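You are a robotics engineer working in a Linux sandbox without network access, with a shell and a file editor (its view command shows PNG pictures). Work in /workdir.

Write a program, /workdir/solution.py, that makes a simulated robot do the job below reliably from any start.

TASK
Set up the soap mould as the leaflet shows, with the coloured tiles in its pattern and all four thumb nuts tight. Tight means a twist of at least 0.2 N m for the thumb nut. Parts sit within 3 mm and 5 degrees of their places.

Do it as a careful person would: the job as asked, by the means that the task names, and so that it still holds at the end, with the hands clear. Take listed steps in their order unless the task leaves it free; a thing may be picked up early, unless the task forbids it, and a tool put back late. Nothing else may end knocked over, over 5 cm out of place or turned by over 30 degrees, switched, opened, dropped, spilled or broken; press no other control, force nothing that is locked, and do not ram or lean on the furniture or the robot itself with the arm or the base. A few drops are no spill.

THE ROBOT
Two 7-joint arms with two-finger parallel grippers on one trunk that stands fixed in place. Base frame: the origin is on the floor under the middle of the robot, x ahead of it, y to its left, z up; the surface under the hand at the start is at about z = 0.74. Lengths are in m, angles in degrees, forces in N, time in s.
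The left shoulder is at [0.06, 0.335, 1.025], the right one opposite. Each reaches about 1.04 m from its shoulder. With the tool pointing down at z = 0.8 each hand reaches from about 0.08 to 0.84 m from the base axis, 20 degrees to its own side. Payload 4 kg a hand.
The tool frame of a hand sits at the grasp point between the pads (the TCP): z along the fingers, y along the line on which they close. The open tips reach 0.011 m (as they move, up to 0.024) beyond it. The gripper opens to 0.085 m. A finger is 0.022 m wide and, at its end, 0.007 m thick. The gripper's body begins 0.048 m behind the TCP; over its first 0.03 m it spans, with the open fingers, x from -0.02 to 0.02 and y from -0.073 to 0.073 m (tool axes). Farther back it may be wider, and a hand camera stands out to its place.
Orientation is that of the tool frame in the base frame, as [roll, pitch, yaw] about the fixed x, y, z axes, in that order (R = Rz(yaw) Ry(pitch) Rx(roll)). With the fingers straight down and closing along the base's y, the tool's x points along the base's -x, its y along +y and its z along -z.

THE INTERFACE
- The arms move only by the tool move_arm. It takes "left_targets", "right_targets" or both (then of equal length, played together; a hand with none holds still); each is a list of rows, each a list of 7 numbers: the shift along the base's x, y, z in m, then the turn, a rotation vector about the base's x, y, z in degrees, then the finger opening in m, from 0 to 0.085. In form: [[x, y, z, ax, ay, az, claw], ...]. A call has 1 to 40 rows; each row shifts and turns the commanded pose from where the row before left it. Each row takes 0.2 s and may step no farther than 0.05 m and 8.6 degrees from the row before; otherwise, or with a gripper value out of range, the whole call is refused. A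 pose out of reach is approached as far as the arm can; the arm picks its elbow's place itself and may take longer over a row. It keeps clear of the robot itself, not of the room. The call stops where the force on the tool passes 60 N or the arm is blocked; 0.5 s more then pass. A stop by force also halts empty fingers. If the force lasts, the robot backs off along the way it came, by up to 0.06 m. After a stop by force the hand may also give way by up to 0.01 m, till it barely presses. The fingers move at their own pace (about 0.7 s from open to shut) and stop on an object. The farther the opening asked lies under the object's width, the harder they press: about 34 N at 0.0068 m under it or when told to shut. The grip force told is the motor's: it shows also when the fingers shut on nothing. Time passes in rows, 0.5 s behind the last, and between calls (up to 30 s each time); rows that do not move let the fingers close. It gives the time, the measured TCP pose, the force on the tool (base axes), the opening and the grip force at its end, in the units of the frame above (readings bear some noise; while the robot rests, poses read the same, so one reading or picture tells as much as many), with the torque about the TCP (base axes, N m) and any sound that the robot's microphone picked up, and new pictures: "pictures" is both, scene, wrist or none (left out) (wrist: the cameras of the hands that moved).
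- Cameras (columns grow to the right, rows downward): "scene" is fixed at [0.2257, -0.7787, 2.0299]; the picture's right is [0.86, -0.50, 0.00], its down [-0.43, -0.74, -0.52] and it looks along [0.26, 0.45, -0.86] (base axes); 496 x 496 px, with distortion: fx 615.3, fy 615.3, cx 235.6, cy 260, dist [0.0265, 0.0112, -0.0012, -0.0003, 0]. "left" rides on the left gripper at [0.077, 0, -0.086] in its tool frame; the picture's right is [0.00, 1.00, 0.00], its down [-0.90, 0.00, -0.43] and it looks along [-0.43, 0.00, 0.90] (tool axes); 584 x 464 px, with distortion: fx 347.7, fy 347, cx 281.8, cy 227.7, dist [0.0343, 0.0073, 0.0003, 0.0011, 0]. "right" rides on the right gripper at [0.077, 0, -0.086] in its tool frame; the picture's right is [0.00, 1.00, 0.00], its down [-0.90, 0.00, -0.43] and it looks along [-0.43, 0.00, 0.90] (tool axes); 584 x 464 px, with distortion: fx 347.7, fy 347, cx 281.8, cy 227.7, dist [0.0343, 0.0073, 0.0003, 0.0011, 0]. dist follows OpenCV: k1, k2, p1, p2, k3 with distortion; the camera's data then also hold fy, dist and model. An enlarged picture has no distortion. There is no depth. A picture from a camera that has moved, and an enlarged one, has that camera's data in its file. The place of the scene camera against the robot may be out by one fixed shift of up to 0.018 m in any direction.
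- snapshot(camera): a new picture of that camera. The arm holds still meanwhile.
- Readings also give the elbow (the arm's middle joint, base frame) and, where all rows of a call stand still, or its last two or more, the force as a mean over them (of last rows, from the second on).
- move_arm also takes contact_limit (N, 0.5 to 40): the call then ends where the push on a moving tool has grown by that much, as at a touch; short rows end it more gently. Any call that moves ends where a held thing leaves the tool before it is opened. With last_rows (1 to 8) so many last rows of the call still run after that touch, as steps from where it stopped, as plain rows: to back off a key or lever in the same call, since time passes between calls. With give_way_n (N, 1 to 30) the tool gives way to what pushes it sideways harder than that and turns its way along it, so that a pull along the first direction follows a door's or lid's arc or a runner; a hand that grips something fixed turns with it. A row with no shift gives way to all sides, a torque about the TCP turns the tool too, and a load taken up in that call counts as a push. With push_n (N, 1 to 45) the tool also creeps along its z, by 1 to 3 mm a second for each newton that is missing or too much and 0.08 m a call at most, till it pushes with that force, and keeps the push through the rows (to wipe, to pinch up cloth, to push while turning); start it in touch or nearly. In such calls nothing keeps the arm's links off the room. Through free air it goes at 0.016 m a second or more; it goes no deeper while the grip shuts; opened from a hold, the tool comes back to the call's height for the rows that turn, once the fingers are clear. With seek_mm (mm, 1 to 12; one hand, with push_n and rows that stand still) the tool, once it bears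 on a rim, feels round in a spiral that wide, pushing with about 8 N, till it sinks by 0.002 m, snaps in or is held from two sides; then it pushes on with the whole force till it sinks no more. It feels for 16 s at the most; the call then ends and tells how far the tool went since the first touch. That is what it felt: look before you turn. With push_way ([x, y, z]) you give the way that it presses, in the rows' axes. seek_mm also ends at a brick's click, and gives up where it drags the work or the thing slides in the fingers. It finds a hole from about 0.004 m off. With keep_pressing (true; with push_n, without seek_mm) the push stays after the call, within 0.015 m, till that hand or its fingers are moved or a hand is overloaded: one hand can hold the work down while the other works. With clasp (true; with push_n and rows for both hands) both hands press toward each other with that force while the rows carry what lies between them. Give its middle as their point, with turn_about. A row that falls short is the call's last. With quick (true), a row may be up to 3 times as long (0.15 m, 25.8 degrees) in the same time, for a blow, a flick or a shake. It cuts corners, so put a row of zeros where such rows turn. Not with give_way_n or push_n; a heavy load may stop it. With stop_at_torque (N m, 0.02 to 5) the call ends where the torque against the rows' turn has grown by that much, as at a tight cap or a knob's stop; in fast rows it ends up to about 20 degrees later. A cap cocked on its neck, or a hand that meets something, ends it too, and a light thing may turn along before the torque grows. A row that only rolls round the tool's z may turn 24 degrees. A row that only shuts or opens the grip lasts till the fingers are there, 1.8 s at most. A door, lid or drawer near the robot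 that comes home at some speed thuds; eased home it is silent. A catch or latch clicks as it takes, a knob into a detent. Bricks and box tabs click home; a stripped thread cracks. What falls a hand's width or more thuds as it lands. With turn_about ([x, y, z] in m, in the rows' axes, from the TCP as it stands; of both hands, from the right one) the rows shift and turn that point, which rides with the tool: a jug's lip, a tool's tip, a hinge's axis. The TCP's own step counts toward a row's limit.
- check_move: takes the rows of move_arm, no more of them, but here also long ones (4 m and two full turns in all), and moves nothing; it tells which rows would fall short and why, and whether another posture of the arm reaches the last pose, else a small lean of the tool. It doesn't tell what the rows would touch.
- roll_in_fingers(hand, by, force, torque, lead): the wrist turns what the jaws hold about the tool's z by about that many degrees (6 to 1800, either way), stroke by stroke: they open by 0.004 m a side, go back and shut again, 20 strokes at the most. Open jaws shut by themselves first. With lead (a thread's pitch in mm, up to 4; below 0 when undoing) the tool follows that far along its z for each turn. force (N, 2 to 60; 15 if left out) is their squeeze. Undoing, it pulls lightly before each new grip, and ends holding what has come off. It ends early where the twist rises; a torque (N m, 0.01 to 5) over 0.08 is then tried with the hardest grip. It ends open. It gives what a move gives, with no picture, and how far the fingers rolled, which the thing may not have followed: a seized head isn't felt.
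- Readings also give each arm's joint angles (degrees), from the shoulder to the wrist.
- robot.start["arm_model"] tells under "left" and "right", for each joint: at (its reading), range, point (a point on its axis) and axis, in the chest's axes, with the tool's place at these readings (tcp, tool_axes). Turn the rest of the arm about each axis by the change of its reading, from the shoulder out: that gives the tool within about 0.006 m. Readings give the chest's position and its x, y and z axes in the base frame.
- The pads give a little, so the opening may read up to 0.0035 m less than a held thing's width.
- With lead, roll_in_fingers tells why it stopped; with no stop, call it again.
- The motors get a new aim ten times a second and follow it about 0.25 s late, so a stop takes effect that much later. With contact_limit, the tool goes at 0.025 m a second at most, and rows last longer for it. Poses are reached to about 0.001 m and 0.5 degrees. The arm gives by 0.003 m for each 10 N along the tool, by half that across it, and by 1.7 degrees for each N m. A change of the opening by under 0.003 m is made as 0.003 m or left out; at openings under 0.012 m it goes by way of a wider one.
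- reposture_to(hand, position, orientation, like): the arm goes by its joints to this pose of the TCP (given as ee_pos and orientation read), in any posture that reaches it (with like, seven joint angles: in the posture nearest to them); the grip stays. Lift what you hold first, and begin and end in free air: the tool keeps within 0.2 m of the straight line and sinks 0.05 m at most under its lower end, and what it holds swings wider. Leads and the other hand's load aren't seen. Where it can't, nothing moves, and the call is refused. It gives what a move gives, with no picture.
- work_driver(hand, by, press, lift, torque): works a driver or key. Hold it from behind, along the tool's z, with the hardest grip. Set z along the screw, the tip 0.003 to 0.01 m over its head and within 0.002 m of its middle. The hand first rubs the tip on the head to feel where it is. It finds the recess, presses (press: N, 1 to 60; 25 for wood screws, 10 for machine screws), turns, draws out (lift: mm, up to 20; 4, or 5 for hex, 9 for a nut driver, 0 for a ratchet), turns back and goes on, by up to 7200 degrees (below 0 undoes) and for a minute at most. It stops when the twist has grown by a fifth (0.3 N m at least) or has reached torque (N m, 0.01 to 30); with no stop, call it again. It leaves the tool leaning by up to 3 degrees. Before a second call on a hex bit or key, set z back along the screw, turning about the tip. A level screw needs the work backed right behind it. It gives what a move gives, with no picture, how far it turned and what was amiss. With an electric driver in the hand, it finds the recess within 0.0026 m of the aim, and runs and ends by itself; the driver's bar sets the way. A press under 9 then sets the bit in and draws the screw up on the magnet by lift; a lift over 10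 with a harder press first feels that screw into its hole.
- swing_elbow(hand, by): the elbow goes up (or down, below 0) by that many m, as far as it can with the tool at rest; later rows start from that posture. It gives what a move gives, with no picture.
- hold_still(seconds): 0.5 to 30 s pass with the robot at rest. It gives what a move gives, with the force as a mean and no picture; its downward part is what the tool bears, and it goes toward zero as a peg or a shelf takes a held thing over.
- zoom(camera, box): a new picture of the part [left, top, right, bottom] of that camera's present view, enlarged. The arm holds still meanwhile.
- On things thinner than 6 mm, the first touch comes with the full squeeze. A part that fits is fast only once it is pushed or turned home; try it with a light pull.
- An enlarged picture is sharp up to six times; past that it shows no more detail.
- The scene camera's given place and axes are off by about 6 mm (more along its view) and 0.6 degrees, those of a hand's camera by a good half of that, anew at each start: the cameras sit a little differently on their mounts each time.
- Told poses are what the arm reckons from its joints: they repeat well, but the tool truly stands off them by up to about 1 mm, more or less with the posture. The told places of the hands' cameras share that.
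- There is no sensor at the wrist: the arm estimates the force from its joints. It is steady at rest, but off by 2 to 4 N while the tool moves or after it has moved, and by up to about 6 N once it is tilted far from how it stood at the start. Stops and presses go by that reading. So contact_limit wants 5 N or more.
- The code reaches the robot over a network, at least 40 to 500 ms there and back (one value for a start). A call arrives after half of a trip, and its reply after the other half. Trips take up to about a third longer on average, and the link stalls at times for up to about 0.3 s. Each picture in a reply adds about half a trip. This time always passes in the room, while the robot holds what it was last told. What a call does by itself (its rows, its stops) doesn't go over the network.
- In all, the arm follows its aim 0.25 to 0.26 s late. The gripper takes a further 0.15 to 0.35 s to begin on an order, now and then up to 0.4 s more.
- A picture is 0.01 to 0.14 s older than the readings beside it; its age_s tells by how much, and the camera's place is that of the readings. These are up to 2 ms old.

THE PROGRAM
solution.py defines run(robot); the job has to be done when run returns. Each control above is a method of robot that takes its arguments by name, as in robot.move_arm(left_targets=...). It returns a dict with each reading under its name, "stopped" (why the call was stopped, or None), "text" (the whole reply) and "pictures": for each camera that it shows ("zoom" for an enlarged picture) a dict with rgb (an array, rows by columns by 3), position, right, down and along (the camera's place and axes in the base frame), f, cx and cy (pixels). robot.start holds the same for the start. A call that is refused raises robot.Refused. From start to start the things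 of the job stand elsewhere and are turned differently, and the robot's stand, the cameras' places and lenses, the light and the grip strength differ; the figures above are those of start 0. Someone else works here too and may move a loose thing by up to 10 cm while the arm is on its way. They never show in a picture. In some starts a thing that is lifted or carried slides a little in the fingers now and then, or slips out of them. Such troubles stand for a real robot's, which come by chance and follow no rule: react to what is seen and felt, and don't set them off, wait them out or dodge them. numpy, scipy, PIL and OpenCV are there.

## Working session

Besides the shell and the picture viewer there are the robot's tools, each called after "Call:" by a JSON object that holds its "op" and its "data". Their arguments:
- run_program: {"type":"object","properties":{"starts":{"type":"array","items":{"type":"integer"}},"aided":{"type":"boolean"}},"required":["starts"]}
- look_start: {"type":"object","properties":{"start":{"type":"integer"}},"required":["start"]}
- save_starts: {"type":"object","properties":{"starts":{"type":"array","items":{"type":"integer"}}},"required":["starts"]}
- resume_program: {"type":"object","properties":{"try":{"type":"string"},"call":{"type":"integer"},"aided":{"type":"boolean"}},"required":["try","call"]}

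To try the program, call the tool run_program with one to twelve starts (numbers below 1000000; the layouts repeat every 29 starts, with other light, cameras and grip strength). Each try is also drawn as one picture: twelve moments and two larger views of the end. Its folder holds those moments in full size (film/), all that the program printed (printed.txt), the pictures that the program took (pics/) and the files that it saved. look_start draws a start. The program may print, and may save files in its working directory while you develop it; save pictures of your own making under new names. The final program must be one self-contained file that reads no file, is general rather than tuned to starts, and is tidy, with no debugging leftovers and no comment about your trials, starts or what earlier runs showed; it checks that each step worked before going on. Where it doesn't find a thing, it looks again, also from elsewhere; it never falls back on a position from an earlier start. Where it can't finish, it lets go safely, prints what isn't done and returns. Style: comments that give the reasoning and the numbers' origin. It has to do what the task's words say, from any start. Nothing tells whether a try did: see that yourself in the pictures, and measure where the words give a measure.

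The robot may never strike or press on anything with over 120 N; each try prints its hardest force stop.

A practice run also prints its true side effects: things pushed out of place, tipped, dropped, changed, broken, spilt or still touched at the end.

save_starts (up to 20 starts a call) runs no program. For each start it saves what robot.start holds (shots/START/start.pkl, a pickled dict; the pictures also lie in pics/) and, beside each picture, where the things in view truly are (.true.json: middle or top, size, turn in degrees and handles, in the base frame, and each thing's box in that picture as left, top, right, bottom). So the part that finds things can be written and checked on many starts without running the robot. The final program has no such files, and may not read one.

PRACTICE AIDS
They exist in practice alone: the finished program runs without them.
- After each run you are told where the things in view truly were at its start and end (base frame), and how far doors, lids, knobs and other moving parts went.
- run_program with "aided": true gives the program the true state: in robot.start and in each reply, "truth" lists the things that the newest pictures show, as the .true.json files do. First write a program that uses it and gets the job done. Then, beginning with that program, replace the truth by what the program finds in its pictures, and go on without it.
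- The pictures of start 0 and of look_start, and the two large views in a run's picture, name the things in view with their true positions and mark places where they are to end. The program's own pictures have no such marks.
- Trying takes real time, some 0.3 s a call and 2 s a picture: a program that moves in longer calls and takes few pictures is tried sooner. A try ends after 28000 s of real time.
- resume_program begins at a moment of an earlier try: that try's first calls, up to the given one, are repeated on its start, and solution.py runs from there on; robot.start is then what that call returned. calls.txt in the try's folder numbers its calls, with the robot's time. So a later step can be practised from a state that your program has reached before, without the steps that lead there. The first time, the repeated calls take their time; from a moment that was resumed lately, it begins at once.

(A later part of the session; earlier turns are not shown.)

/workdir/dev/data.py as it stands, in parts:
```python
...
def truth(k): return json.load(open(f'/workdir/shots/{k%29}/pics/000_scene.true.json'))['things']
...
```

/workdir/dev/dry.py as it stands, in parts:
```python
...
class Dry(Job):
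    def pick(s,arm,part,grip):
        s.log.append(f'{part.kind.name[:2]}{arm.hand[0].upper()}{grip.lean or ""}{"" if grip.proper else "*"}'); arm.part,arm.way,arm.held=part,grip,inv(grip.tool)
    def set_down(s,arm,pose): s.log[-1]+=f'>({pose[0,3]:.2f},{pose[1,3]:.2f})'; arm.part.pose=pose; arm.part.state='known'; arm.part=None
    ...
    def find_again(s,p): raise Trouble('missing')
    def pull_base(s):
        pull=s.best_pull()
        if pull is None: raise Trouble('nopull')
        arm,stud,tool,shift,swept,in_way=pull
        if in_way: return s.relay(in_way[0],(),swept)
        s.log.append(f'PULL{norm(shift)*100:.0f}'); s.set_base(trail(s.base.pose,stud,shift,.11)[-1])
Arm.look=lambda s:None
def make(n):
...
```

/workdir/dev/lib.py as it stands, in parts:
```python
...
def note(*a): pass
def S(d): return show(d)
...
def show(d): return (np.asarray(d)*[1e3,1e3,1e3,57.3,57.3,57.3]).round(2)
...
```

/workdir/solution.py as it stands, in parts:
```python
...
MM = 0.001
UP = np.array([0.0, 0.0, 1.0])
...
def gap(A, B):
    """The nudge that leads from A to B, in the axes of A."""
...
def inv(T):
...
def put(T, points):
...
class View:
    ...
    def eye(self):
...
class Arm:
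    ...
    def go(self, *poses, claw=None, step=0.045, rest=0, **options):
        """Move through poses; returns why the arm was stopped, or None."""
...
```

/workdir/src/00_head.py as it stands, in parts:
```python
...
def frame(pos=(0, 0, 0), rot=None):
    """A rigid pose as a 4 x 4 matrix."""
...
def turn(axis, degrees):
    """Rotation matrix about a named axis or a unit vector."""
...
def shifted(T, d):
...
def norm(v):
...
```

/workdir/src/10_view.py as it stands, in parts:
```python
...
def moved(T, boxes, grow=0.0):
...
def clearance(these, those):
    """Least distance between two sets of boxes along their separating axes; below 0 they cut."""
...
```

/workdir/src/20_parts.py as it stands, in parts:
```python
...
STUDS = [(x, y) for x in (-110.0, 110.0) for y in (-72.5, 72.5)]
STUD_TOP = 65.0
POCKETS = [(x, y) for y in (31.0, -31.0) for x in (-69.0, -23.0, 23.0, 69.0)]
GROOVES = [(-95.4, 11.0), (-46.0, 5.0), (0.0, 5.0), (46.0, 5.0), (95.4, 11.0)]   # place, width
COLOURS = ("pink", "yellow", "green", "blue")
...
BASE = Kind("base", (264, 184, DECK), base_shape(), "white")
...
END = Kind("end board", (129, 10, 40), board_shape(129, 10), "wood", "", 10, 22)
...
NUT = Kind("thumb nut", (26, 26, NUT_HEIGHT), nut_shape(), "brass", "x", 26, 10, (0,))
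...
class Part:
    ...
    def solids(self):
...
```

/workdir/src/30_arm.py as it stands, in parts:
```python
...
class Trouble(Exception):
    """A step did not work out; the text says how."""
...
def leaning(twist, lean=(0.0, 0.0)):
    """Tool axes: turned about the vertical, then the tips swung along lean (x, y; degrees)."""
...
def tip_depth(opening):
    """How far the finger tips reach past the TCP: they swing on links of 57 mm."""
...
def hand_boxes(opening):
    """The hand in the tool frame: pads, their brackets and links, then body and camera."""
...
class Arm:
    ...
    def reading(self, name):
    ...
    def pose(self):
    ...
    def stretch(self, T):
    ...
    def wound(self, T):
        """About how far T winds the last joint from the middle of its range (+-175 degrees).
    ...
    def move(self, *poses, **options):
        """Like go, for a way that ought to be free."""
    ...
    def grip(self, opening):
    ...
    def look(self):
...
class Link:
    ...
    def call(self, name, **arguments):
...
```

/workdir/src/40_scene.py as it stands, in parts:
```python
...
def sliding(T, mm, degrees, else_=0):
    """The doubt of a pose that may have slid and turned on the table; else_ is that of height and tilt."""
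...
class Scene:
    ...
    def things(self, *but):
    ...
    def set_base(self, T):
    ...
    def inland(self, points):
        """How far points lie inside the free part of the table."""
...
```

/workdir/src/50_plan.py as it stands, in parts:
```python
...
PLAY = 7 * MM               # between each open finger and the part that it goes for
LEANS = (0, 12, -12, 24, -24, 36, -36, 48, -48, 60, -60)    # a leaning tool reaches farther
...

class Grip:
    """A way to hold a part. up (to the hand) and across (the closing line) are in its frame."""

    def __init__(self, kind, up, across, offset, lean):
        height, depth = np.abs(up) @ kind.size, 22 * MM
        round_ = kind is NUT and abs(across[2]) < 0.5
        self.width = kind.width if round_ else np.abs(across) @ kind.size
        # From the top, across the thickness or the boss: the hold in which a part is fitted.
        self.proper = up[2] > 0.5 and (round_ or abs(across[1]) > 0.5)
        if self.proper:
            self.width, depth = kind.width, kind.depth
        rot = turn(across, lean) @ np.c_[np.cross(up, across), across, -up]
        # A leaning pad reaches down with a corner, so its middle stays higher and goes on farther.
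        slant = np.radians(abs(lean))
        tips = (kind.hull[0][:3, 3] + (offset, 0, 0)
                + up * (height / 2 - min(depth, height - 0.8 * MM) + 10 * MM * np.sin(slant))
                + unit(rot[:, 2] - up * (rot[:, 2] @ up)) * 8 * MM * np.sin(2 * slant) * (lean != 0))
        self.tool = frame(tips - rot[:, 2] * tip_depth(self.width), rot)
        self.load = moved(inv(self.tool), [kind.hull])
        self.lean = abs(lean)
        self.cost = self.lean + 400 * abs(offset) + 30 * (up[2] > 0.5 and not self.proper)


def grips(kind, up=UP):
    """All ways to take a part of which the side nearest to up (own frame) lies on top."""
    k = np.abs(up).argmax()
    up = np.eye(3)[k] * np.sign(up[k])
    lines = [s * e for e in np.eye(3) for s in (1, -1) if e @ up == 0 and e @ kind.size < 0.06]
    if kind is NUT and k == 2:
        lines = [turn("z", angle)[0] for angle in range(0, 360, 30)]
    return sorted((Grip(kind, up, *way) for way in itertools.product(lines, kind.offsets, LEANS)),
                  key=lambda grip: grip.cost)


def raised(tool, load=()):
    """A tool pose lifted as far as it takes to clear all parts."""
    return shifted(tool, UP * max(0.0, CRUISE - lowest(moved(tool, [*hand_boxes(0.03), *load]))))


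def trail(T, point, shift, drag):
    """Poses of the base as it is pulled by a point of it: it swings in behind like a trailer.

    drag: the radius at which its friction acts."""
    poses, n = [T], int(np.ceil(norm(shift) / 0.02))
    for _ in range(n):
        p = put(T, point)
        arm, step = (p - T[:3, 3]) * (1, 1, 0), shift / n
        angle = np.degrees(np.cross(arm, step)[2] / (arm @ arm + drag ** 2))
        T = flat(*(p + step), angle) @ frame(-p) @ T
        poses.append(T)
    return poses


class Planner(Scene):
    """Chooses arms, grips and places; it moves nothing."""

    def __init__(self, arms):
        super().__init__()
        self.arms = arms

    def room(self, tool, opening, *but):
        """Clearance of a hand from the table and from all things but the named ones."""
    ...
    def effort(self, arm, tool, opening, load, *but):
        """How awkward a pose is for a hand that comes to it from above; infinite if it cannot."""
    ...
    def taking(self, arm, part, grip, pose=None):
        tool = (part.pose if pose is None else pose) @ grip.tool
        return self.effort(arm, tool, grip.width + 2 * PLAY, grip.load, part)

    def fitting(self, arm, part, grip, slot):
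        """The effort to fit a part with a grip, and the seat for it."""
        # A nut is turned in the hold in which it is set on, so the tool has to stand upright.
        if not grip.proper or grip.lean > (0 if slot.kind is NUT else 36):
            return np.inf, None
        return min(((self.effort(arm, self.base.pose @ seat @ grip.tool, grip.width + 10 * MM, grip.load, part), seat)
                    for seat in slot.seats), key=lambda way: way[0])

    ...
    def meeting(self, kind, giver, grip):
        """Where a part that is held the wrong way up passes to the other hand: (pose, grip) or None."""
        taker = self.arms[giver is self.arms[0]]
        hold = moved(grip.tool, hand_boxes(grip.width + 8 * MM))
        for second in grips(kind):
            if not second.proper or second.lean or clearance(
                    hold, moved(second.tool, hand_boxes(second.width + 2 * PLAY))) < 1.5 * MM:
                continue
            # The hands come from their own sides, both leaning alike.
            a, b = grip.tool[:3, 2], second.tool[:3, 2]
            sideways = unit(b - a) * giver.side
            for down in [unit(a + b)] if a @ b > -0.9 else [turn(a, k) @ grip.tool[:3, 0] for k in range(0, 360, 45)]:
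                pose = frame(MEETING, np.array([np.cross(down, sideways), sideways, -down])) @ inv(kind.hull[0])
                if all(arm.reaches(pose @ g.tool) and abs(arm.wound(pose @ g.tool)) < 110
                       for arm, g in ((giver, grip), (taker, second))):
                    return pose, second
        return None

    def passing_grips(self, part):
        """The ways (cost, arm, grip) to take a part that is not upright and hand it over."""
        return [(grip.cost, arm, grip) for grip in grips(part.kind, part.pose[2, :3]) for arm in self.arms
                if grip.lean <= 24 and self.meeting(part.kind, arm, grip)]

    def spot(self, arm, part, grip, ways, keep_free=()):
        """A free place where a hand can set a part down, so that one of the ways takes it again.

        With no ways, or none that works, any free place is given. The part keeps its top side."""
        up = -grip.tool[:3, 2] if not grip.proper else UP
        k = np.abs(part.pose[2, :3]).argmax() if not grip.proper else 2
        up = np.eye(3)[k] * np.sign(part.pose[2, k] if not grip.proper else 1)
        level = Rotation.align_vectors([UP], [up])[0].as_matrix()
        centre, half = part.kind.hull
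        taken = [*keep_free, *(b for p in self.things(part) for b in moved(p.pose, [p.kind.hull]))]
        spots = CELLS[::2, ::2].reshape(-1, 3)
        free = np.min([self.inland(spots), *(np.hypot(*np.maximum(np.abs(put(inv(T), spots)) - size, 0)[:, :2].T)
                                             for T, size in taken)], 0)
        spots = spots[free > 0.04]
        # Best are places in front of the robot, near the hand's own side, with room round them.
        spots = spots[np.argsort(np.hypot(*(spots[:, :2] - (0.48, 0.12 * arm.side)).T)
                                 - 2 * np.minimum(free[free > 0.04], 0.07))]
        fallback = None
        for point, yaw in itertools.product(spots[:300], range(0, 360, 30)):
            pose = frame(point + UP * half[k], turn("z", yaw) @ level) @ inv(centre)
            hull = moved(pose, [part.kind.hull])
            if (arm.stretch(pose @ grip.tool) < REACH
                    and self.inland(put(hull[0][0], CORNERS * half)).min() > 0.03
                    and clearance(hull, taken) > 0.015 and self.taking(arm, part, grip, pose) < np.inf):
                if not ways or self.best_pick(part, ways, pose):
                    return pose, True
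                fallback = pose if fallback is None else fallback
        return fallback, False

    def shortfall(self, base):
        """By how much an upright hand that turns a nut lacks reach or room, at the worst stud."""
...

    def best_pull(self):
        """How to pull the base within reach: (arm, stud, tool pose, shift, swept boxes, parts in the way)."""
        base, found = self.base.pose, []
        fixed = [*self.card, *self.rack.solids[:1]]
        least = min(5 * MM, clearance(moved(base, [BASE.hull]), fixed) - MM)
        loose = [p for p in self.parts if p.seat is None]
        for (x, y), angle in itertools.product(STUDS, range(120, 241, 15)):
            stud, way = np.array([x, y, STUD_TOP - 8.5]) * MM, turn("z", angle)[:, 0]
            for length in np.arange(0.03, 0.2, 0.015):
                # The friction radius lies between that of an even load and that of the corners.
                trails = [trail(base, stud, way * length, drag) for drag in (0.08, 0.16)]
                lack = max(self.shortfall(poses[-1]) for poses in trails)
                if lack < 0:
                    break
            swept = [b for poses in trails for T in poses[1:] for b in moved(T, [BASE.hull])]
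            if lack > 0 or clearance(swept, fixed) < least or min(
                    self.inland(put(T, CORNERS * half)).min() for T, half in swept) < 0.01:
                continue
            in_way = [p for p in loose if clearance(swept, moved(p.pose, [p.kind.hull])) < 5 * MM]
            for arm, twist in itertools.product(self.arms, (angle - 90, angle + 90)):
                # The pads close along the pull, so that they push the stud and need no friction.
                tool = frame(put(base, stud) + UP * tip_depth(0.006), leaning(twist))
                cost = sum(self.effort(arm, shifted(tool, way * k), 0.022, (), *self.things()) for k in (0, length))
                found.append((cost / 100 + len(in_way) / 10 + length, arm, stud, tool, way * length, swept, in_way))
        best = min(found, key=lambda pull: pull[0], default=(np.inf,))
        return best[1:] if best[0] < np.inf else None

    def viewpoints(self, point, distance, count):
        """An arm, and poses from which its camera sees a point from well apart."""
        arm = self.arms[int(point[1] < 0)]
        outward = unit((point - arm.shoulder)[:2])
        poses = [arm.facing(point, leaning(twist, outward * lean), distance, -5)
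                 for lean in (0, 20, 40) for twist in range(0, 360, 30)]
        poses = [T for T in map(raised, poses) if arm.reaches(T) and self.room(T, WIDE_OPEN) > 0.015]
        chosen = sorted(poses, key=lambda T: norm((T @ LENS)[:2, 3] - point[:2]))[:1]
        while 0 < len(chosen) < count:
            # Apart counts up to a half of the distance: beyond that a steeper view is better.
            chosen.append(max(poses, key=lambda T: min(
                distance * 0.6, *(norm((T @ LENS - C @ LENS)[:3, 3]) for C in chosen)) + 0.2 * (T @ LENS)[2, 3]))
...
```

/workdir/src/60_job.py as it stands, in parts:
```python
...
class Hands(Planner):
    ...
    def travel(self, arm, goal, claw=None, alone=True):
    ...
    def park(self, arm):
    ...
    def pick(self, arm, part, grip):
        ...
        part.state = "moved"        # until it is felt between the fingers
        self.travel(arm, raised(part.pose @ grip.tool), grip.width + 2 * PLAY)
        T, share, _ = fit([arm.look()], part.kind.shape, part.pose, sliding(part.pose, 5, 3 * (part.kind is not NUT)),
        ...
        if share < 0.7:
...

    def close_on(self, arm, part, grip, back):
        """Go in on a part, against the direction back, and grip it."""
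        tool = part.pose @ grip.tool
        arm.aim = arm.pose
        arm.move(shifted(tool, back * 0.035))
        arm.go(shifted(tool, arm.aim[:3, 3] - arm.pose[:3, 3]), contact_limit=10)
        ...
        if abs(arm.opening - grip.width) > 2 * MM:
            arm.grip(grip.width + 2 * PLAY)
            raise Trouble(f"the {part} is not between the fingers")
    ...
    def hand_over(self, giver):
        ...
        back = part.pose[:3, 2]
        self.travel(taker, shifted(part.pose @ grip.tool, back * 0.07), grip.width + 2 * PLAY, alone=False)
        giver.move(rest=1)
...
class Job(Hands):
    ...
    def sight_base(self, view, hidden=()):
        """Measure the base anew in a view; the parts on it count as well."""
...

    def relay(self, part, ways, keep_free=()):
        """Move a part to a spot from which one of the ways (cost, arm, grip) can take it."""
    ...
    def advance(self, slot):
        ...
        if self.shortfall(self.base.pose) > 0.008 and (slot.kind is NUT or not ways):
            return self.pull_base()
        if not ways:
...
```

```bash
cd /workdir; python - <<'EOF'
s=open('src/50_plan.py').read()
a=s.index("class Grip:"); b=s.index("def raised(")
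s=s[:a]+'''class Grip:
    """A way to hold a part. up (to the hand) and across (the closing line) are in its frame.

    lean: about the closing line; roll: about the part's length, so that the pads tip
    the part as they close. tool is the hand's pose once they have, take the one before."""

    def __init__(self, kind, up, across, offset, lean, roll=0):
        height = np.abs(up) @ kind.size
        depth = min(22 * MM, max(height - 2.5 * MM, 0.8 * height))
        round_ = kind is NUT and abs(across[2]) < 0.5
        self.width = kind.width if round_ else np.abs(across) @ kind.size
        # From the top, across the thickness or the boss: the hold in which a part is fitted.
        self.proper = up[2] > 0.5 and (round_ or abs(across[1]) > 0.5)
        if self.proper:
            self.width, depth = kind.width, kind.depth
        rot = turn(across, lean) @ np.c_[np.cross(up, across), across, -up]
        tips = kind.hull[0][:3, 3] + (offset, 0, 0) + up * (height / 2 - depth)
        pivot = frame(tips + up * depth / 2)
        # A leaning pad reaches down with a corner, so its middle stays higher and goes on farther.
        slant = np.radians(lean)
        tips += (up * 10 * abs(np.sin(slant)) + np.cross(up, across) * 8 * np.sin(2 * slant)) * MM
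        self.tool = frame(tips - rot[:, 2] * tip_depth(self.width), rot)
        self.take = pivot @ frame(rot=turn("x", roll)) @ inv(pivot) @ self.tool
        self.opening = self.width + 2 * PLAY + depth * abs(np.sin(np.radians(roll)))
        self.load = moved(inv(self.tool), [kind.hull])
        self.up, self.lean, self.roll = up, abs(lean), abs(roll)
        self.cost = self.lean + 400 * abs(offset) + 30 * (up[2] > 0.5 and not self.proper) + 4 * self.roll


def grips(kind, up=UP):
    """All ways to take a part of which the side nearest to up (own frame) lies on top."""
    k = np.abs(up).argmax()
    up = np.eye(3)[k] * np.sign(up[k])
    lines = [s * e for e in np.eye(3) for s in (1, -1) if e @ up == 0 and e @ kind.size < 0.06]
    if kind is NUT and k == 2:
        lines = [turn("z", angle)[0] for angle in range(0, 360, 30)]
    ways = list(itertools.product(lines, kind.offsets, LEANS))
    if kind.size[0] > 0.1 and k == 2:
        ways += itertools.product(lines, kind.offsets, (0, 24, -24), (15, -15, 30, -30))
    return sorted((Grip(kind, up, *way) for way in ways), key=lambda grip: grip.cost)


'''+s[b:]
a=s.index("def trail("); b=s.index("class Planner")
s=s[:a]+s[b:]
s=s.replace('''        tool = (part.pose if pose is None else pose) @ grip.tool
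        return self.effort(arm, tool, grip.width + 2 * PLAY, grip.load, part)''','''        tool = (part.pose if pose is None else pose) @ grip.take
        return self.effort(arm, tool, grip.opening, grip.load, part)''')
s=s.replace("if not grip.proper or grip.lean > (0","if not grip.proper or grip.roll or grip.lean > (0")
s=s.replace("if not second.proper or second.lean or clearance(\n                    hold, moved(second.tool, hand_boxes(second.width + 2 * PLAY))) < 1.5 * MM:","if not second.proper or second.lean or second.roll or clearance(\n                    hold, moved(second.tool, hand_boxes(second.opening))) < 1.5 * MM:")
s=s.replace("if grip.lean <= 24 and self.meeting","if grip.lean <= 24 and not grip.roll and self.meeting")
s=s.replace('''        up = -grip.tool[:3, 2] if not grip.proper else UP
        k = np.abs(part.pose[2, :3]).argmax() if not grip.proper else 2
        up = np.eye(3)[k] * np.sign(part.pose[2, k] if not grip.proper else 1)
        level = Rotation.align_vectors([UP], [up])[0].as_matrix()
''','''        level = turn("x", np.degrees(np.arctan2(*grip.up[1:]))) if grip.up[0] == 0 else turn("y", -90 * grip.up[0])
''').replace("frame(point + UP * half[k], turn","frame(point + UP * (np.abs(grip.up) @ half), turn")
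s=s.replace("and self.taking(arm, part, grip, pose) < np.inf):","\n                    and self.effort(arm, pose @ grip.tool, grip.opening, grip.load, part) < np.inf):").replace("> 0.015 \n","> 0.015\n")
a=s.index("    def best_pull("); b=s.index("    def viewpoints")
s=s[:a]+'''    def stud_holds(self, shift):
        """A stud and a tool pose for each hand, by which they can slide the base together; or None."""
        holds = [[], []]
        for k, (x, y), twist in itertools.product((0, 1), STUDS, range(0, 360, 45)):
            # The studs stand 10 mm proud of the sides.
            tool = frame(put(self.base.pose, np.array([x, y, STUD_TOP - 8.5]) * MM) + UP * tip_depth(STUD), leaning(twist))
            cost = sum(self.effort(self.arms[k], shifted(tool, d), STUD + 2 * PLAY, (), *self.things()) for d in (0, shift))
            if cost < np.inf:
                holds[k].append((cost, tool))
        for (_, left), (_, right) in sorted(itertools.product(*holds), key=lambda pair: pair[0][0] + pair[1][0]):
            if left[1, 3] > right[1, 3] + 0.06 and clearance(*(moved(T, hand_boxes(0.03)) for T in (left, right))) > 0.025:
                return left, right
        return None

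    def best_slide(self):
        """How to slide the base within reach: (shift, tool poses, swept boxes, parts in the way) or None."""
        base, best = self.base.pose, (np.inf, None)
        fixed = [*self.card, *self.rack.solids[:1]]
        least = min(5 * MM, clearance(moved(base, [BASE.hull]), fixed) - MM)
        loose = [p for p in self.parts if p.seat is None]
        shifts = [np.array([x, y, 0]) / 100 for x in range(-22, 3, 2) for y in range(-20, 21, 2)]
        for shift in sorted(shifts, key=norm):
            if norm(shift) > best[0]:
                break
            if self.shortfall(shifted(base, shift)) > 0:
                continue
            swept = [b for k in np.linspace(0.1, 1, 10) for b in moved(shifted(base, k * shift), [BASE.hull])]
            if clearance(swept, fixed) < least or self.inland(put(swept[-1][0], CORNERS * BASE.hull[1])).min() < 0.015:
                continue
            in_way = [p for p in loose if clearance(swept, moved(p.pose, [p.kind.hull])) < 5 * MM]
            # Clearing a part away is as much bother as 0.1 m more of sliding.
            cost = norm(shift) + 0.1 * len(in_way)
            if cost < best[0] and (tools := self.stud_holds(shift)):
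                best = cost, (shift, tools, swept, in_way)
        return best[1]

'''+s[b:]
open('src/50_plan.py','w').write(s)
s=open('src/20_parts.py').read().replace("STUD_TOP = 65.0\n","STUD_TOP = 65.0\nSTUD = 6 * MM\n")
open('src/20_parts.py','w').write(s)

s=open('src/60_job.py').read()
a=s.index("    def pull_base("); b=s.index("    def relay(")
s=s[:a]+'''    def slide_base(self):
        """Slide the base by two of its studs until the hands can work all over it."""
        slide = self.best_slide()
        if slide is None:
            raise Trouble("there is no room to slide the base nearer")
        shift, tools, swept, in_way = slide
        note("===== slide", shift, [str(p) for p in in_way])  #dev
        if in_way:
            return self.relay(in_way[0], (), swept)
        holds = [inv(self.base.pose) @ tool for tool in tools]
        try:
            for arm, hold in zip(self.arms, holds):
                self.travel(arm, raised(self.base.pose @ hold), STUD + 2 * PLAY, alone=arm is self.arms[0])
                self.sight_base(arm.look(), self.hand_screens())
                arm.aim = arm.pose
                arm.go(self.base.pose @ hold, contact_limit=10)
                arm.grip(0.0)
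                note("stud", arm.opening, S(gap(self.base.pose @ hold, arm.pose)))  #dev
                if abs(arm.opening - STUD) > 2 * MM:
                    raise Trouble("the stud is not between the fingers")
            # The base slides at about 8 N; much more means that it has met something.
            start, n = arm.pose, int(np.ceil(norm(shift) / 0.004))
            for count in np.diff([*range(0, n, 40), n]):
                rows = [[*map(float, shift / n), 0, 0, 0, 0.0]] * count
                if arm.link.call("move_arm", left_targets=rows, right_targets=rows, contact_limit=25)["stopped"]:
                    break
            self.set_base(shifted(self.base.pose, (arm.pose - start)[:3, 3] * (1, 1, 0)))
            note("slid", (arm.pose - start)[:3, 3], [a.reading("contact_force") for a in self.arms])  #dev
        finally:
            for arm in self.arms:
                arm.aim = arm.pose
                arm.grip(STUD + 2 * PLAY)
            for arm in self.arms:
                arm.move(raised(shifted(arm.pose, UP * 0.06)))
        self.park(self.arms[0])
        self.sight_base(arm.look())

    def hand_screens(self):
        """The hand that holds a stud hides a part of the base from the other."""
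        return [b for arm in self.arms if arm.claw == 0 for b in moved(arm.pose, hand_boxes(STUD))]

'''+s[b:]
s=s.replace("self.pull_base()","self.slide_base()")
s=s.replace("self.travel(arm, raised(part.pose @ grip.tool), grip.width + 2 * PLAY)","self.travel(arm, raised(part.pose @ grip.take), grip.opening)")
s=s.replace("        tool = part.pose @ grip.tool\n        arm.aim = arm.pose\n        arm.move(shifted(tool, back","        tool = part.pose @ grip.take\n        arm.aim = arm.pose\n        arm.move(shifted(tool, back")
s=s.replace("arm.grip(grip.width + 2 * PLAY)","arm.grip(grip.opening)").replace("back * 0.07), grip.width + 2 * PLAY, alone","back * 0.07), grip.opening, alone")
open('src/60_job.py','w').write(s)
s=open('dev/dry.py').read()
a=s.index("    def pull_base"); b=s.index("Arm.look=")
s=s[:a]+'''    def slide_base(s):
        pull=s.best_slide()
        if pull is None: raise Trouble('noslide')
        shift,tools,swept,in_way=pull
        if in_way: return s.relay(in_way[0],(),swept)
        s.log.append(f'SLIDE{shift[0]*100:.0f},{shift[1]*100:.0f}'); s.set_base(shifted(s.base.pose,shift))
'''+s[b:]
s=s.replace('{"" if grip.proper else "*"}','{"" if grip.proper else "*"}{"r"*bool(grip.roll)}')
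open('dev/dry.py','w').write(s)
EOF
cd dev; (OMP_NUM_THREADS=1 timeout 550 python dry.py $(seq 29 40) > /tmp/a.txt 2>&1 & OMP_NUM_THREADS=1 timeout 550 python dry.py $(seq 41 52) > /tmp/b.txt 2>&1; wait); cat /tmp/a.txt /tmp/b.txt | grep -E "SLIDE|!!|~|LOOP|Error|line"
```

```text
29 4s yeR blR grR piR piR grR48>(0.48,-0.16) grR blR24 yeR grL grL enL enL12 shL shL shL loL SLIDE0,-12 thR thR thR thR24>(0.48,-0.28) thR
30 3s yeR blR grL12 piR piR grR24*>(0.48,-0.12) grR blR12 yeR12 grL grR24 enL24 enL shL24 shL12 shL12 loL12 SLIDE-6,2 thR thR thR>(0.46,-0.12) thL thR
33 3s yeR blR grR piL piR grR blR24*>(0.48,-0.12) blR yeR12 grL grL enL12 enL shL shL shL loL SLIDE-2,-2 thR thR thL thR
35 3s yeR12 blL grL piR24 piR24 grR24 blR36 yeR36 grL SLIDE-10,-6 grL12 enL12 enLr>(0.50,0.12) enL shL shL shL loL thR thR thR>(0.52,-0.18) thL thR
38 3s yeR blR grR24 piL24 piR grR24 blR24 yeR>(0.48,-0.12) yeL36 grL grL24 enL enL36 shL shL12 shL24 loL12 SLIDE-10,0 thR thR thR thL
42 3s yeR blR grR12 piL piR12 grR24*>(0.52,-0.12) grR12 blR12 yeR36*>(0.52,-0.12) yeL12 grL grR36 enL24 enL12 shL12 shL12 shL12 loL12 SLIDE-10,-12 thR thR thR thL
44 5s yeR blR grR piR piR12 grR blR yeR grL grL enL enL*>(0.36,0.14) enL*~ shL shL shL loL thL thR thR thR
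45 4s yeR36>(0.48,-0.02) yeL24 blL grL piR piR12>(0.48,-0.18) piL12 grL36 blL12 yeR12 grL grL SLIDE-8,2 enL !!no hand can bring the end board to where it is needed shL shL shL loL thL thR12>(0.48,-0.12) thL thL24>(0.48,0.00) thL thR
46 5s yeR blR grL piR piL12 grR blR12 yeR24 grL grL enL enL12*>(0.48,0.12) enL*~>(0.48,-0.16) enL shL shL shL12 loL thR thR thR>(0.48,-0.16) thL thR
48 3s yeR blR grR piR12 piR36*>(0.52,-0.18) piR grR blR yeR grR grL36 enL36 enL shR24 shL24 shL12 loL12 SLIDE-4,2 thR thR thL thR24>(0.48,-0.12) thR
49 4s yeR blR grR piR piR grL24 blR12 yeR grL grL enL12 enL*~ shL shL shL loL SLIDE2,-12 thR thR thR thR24>(0.46,-0.14) thR
```

```bash
cd /workdir/dev; python - <<'EOF'
from dry import *
j=make(45)
for p in j.parts:
    if p.kind is END and not p.upright:
        print(show(gap(j.rack.pose,p.pose@END.hull[0])),p.pose[:3,:3].round(2),[t for t in truth(45) if 'end' in t['name']])
        a=j.arms[0]
        for g in grips(END,p.pose[2,:3])[:14]:
            T=p.pose@g.take; print(g.lean,round(a.stretch(T),3),round(a.wound(T)),round(j.room(T,g.opening,p)*1e3,1),round(j.room(T,g.opening,p,j.rack)*1e3,1),bool(j.meeting(END,a,g)))
EOF
python ov.py 45:0 45:1 46:0 46:1 42:0 42:1
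```

```text
[ 43.38 135.29   5.     0.12 127.23 127.23] [[-1.    0.   -0.09]
 [-0.09  0.    1.  ]
 [-0.    1.    0.  ]] [{'name': 'end board', 'centre': [0.742, 0.511, 0.745], 'size': [0.01, 0.129, 0.04], 'yaw': -52.0, 'tilt': 90, 'foot_top_z': [0.74, 0.75], 'box': [44, 335, 117, 373]}, {'name': 'end board', 'centre': [0.67, 0.586, 0.76], 'size': [0.01, 0.129, 0.04], 'yaw': -48.0, 'tilt': 0, 'foot_top_z': [0.74, 0.78], 'box': [42, 376, 125, 413]}]
0 0.706 173 -3.7 7.3 False
0 0.706 -7 -3.7 7.3 False
0 0.729 172 -13.3 7.3 True
0 0.683 174 -3.7 7.3 True
0 0.729 -8 -13.3 7.3 False
0 0.683 -6 -3.7 7.3 False
12 0.77 171 -4.0 7.0 False
12 0.641 174 -4.0 7.0 False
12 0.641 -6 -4.0 7.0 False
12 0.77 -9 -4.0 7.0 False
12 0.793 171 -13.3 7.0 True
12 0.663 173 -13.1 7.0 False
12 0.748 171 -4.0 7.0 False
12 0.618 174 -4.0 7.0 True
```

View /workdir/dev/v/a.png

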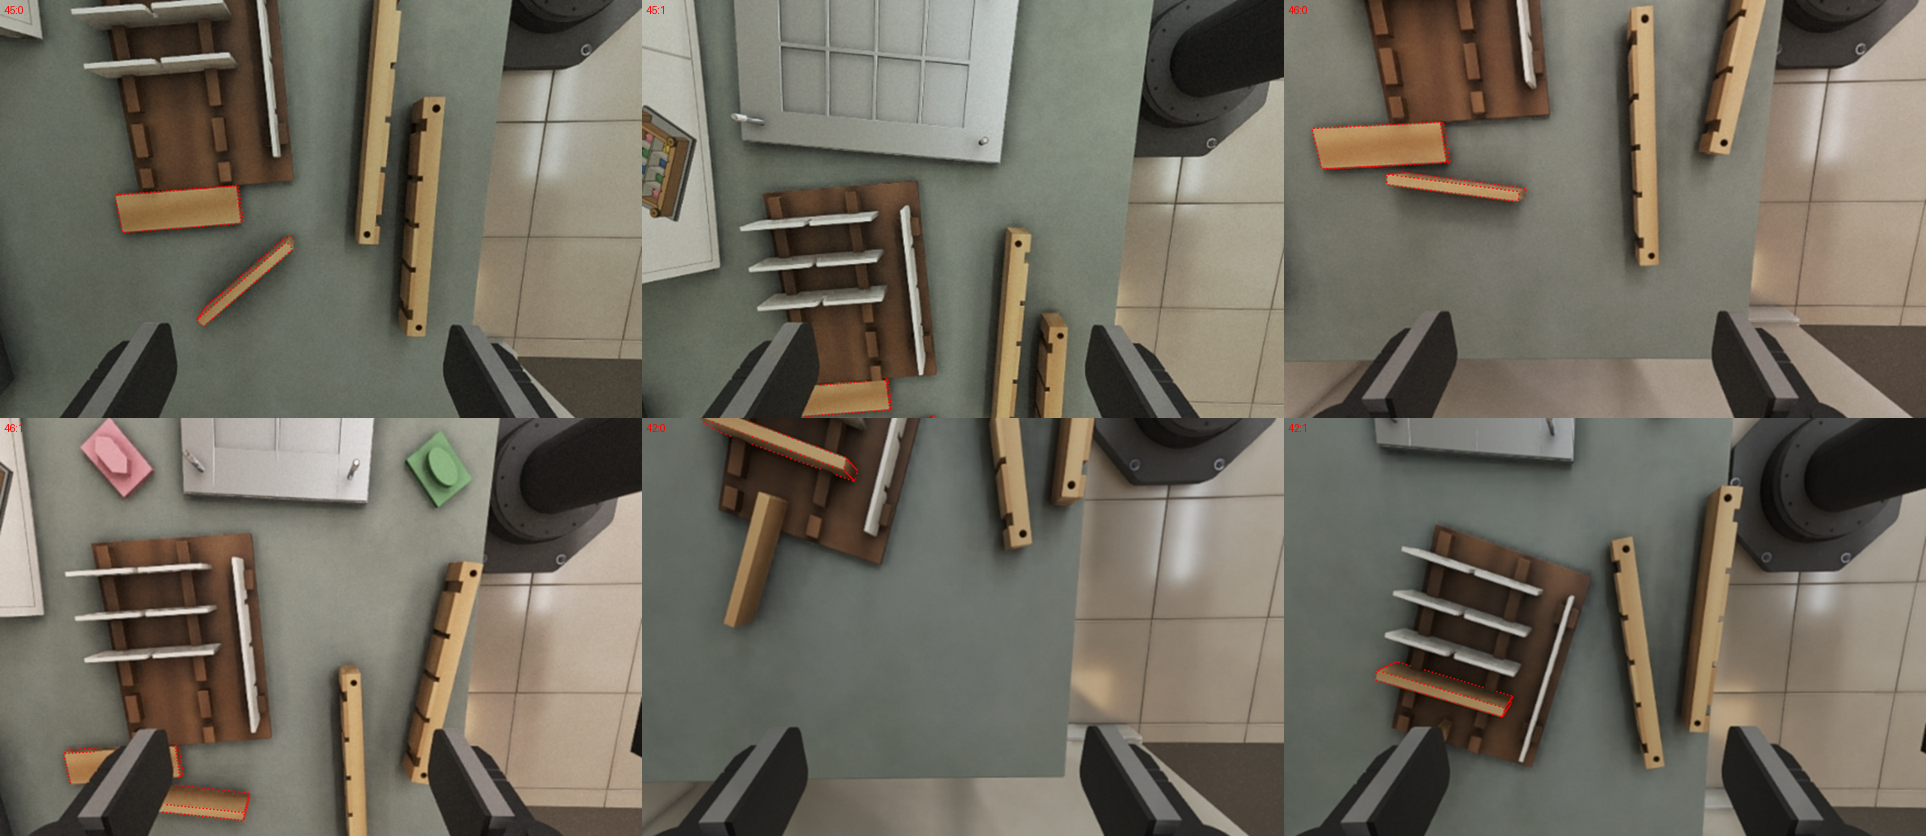

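```bash
cd /workdir; wc -l src/*.py dev/*.py
```

```text
    80 src/00_head.py
   292 src/10_view.py
   123 src/15_find.py
   179 src/20_parts.py
    63 src/25_leaflet.py
   232 src/30_arm.py
   172 src/40_scene.py
   216 src/50_plan.py
   492 src/60_job.py
    41 dev/base0.py
    17 dev/collect.py
    16 dev/data.py
    39 dev/dry.py
    20 dev/geo.py
    18 dev/gt.py
    49 dev/harness.py
    47 dev/lib.py
   125 dev/main1.py
    32 dev/main2.py
    17 dev/main3.py
   121 dev/main4.py
    16 dev/mont.py
   128 dev/old60.py
    18 dev/ov.py
    10 dev/pv.py
    13 dev/stats.py
    12 dev/stats2.py
    14 dev/sum.py
    16 dev/t1.py
    42 dev/t_base.py
    40 dev/t_cal.py
    13 dev/t_card.py
     8 dev/t_cls.py
    36 dev/t_col.py
    26 dev/t_find.py
    30 dev/t_fing.py
    24 dev/t_fing2.py
    15 dev/t_geo.py
    24 dev/t_geo2.py
    11 dev/t_ortho.py
    28 dev/t_q7.py
    19 dev/t_rack.py
    17 dev/t_scene.py
    35 dev/t_tile.py
    16 dev/t_white.py
    21 dev/t_wood.py
  3023 total
```

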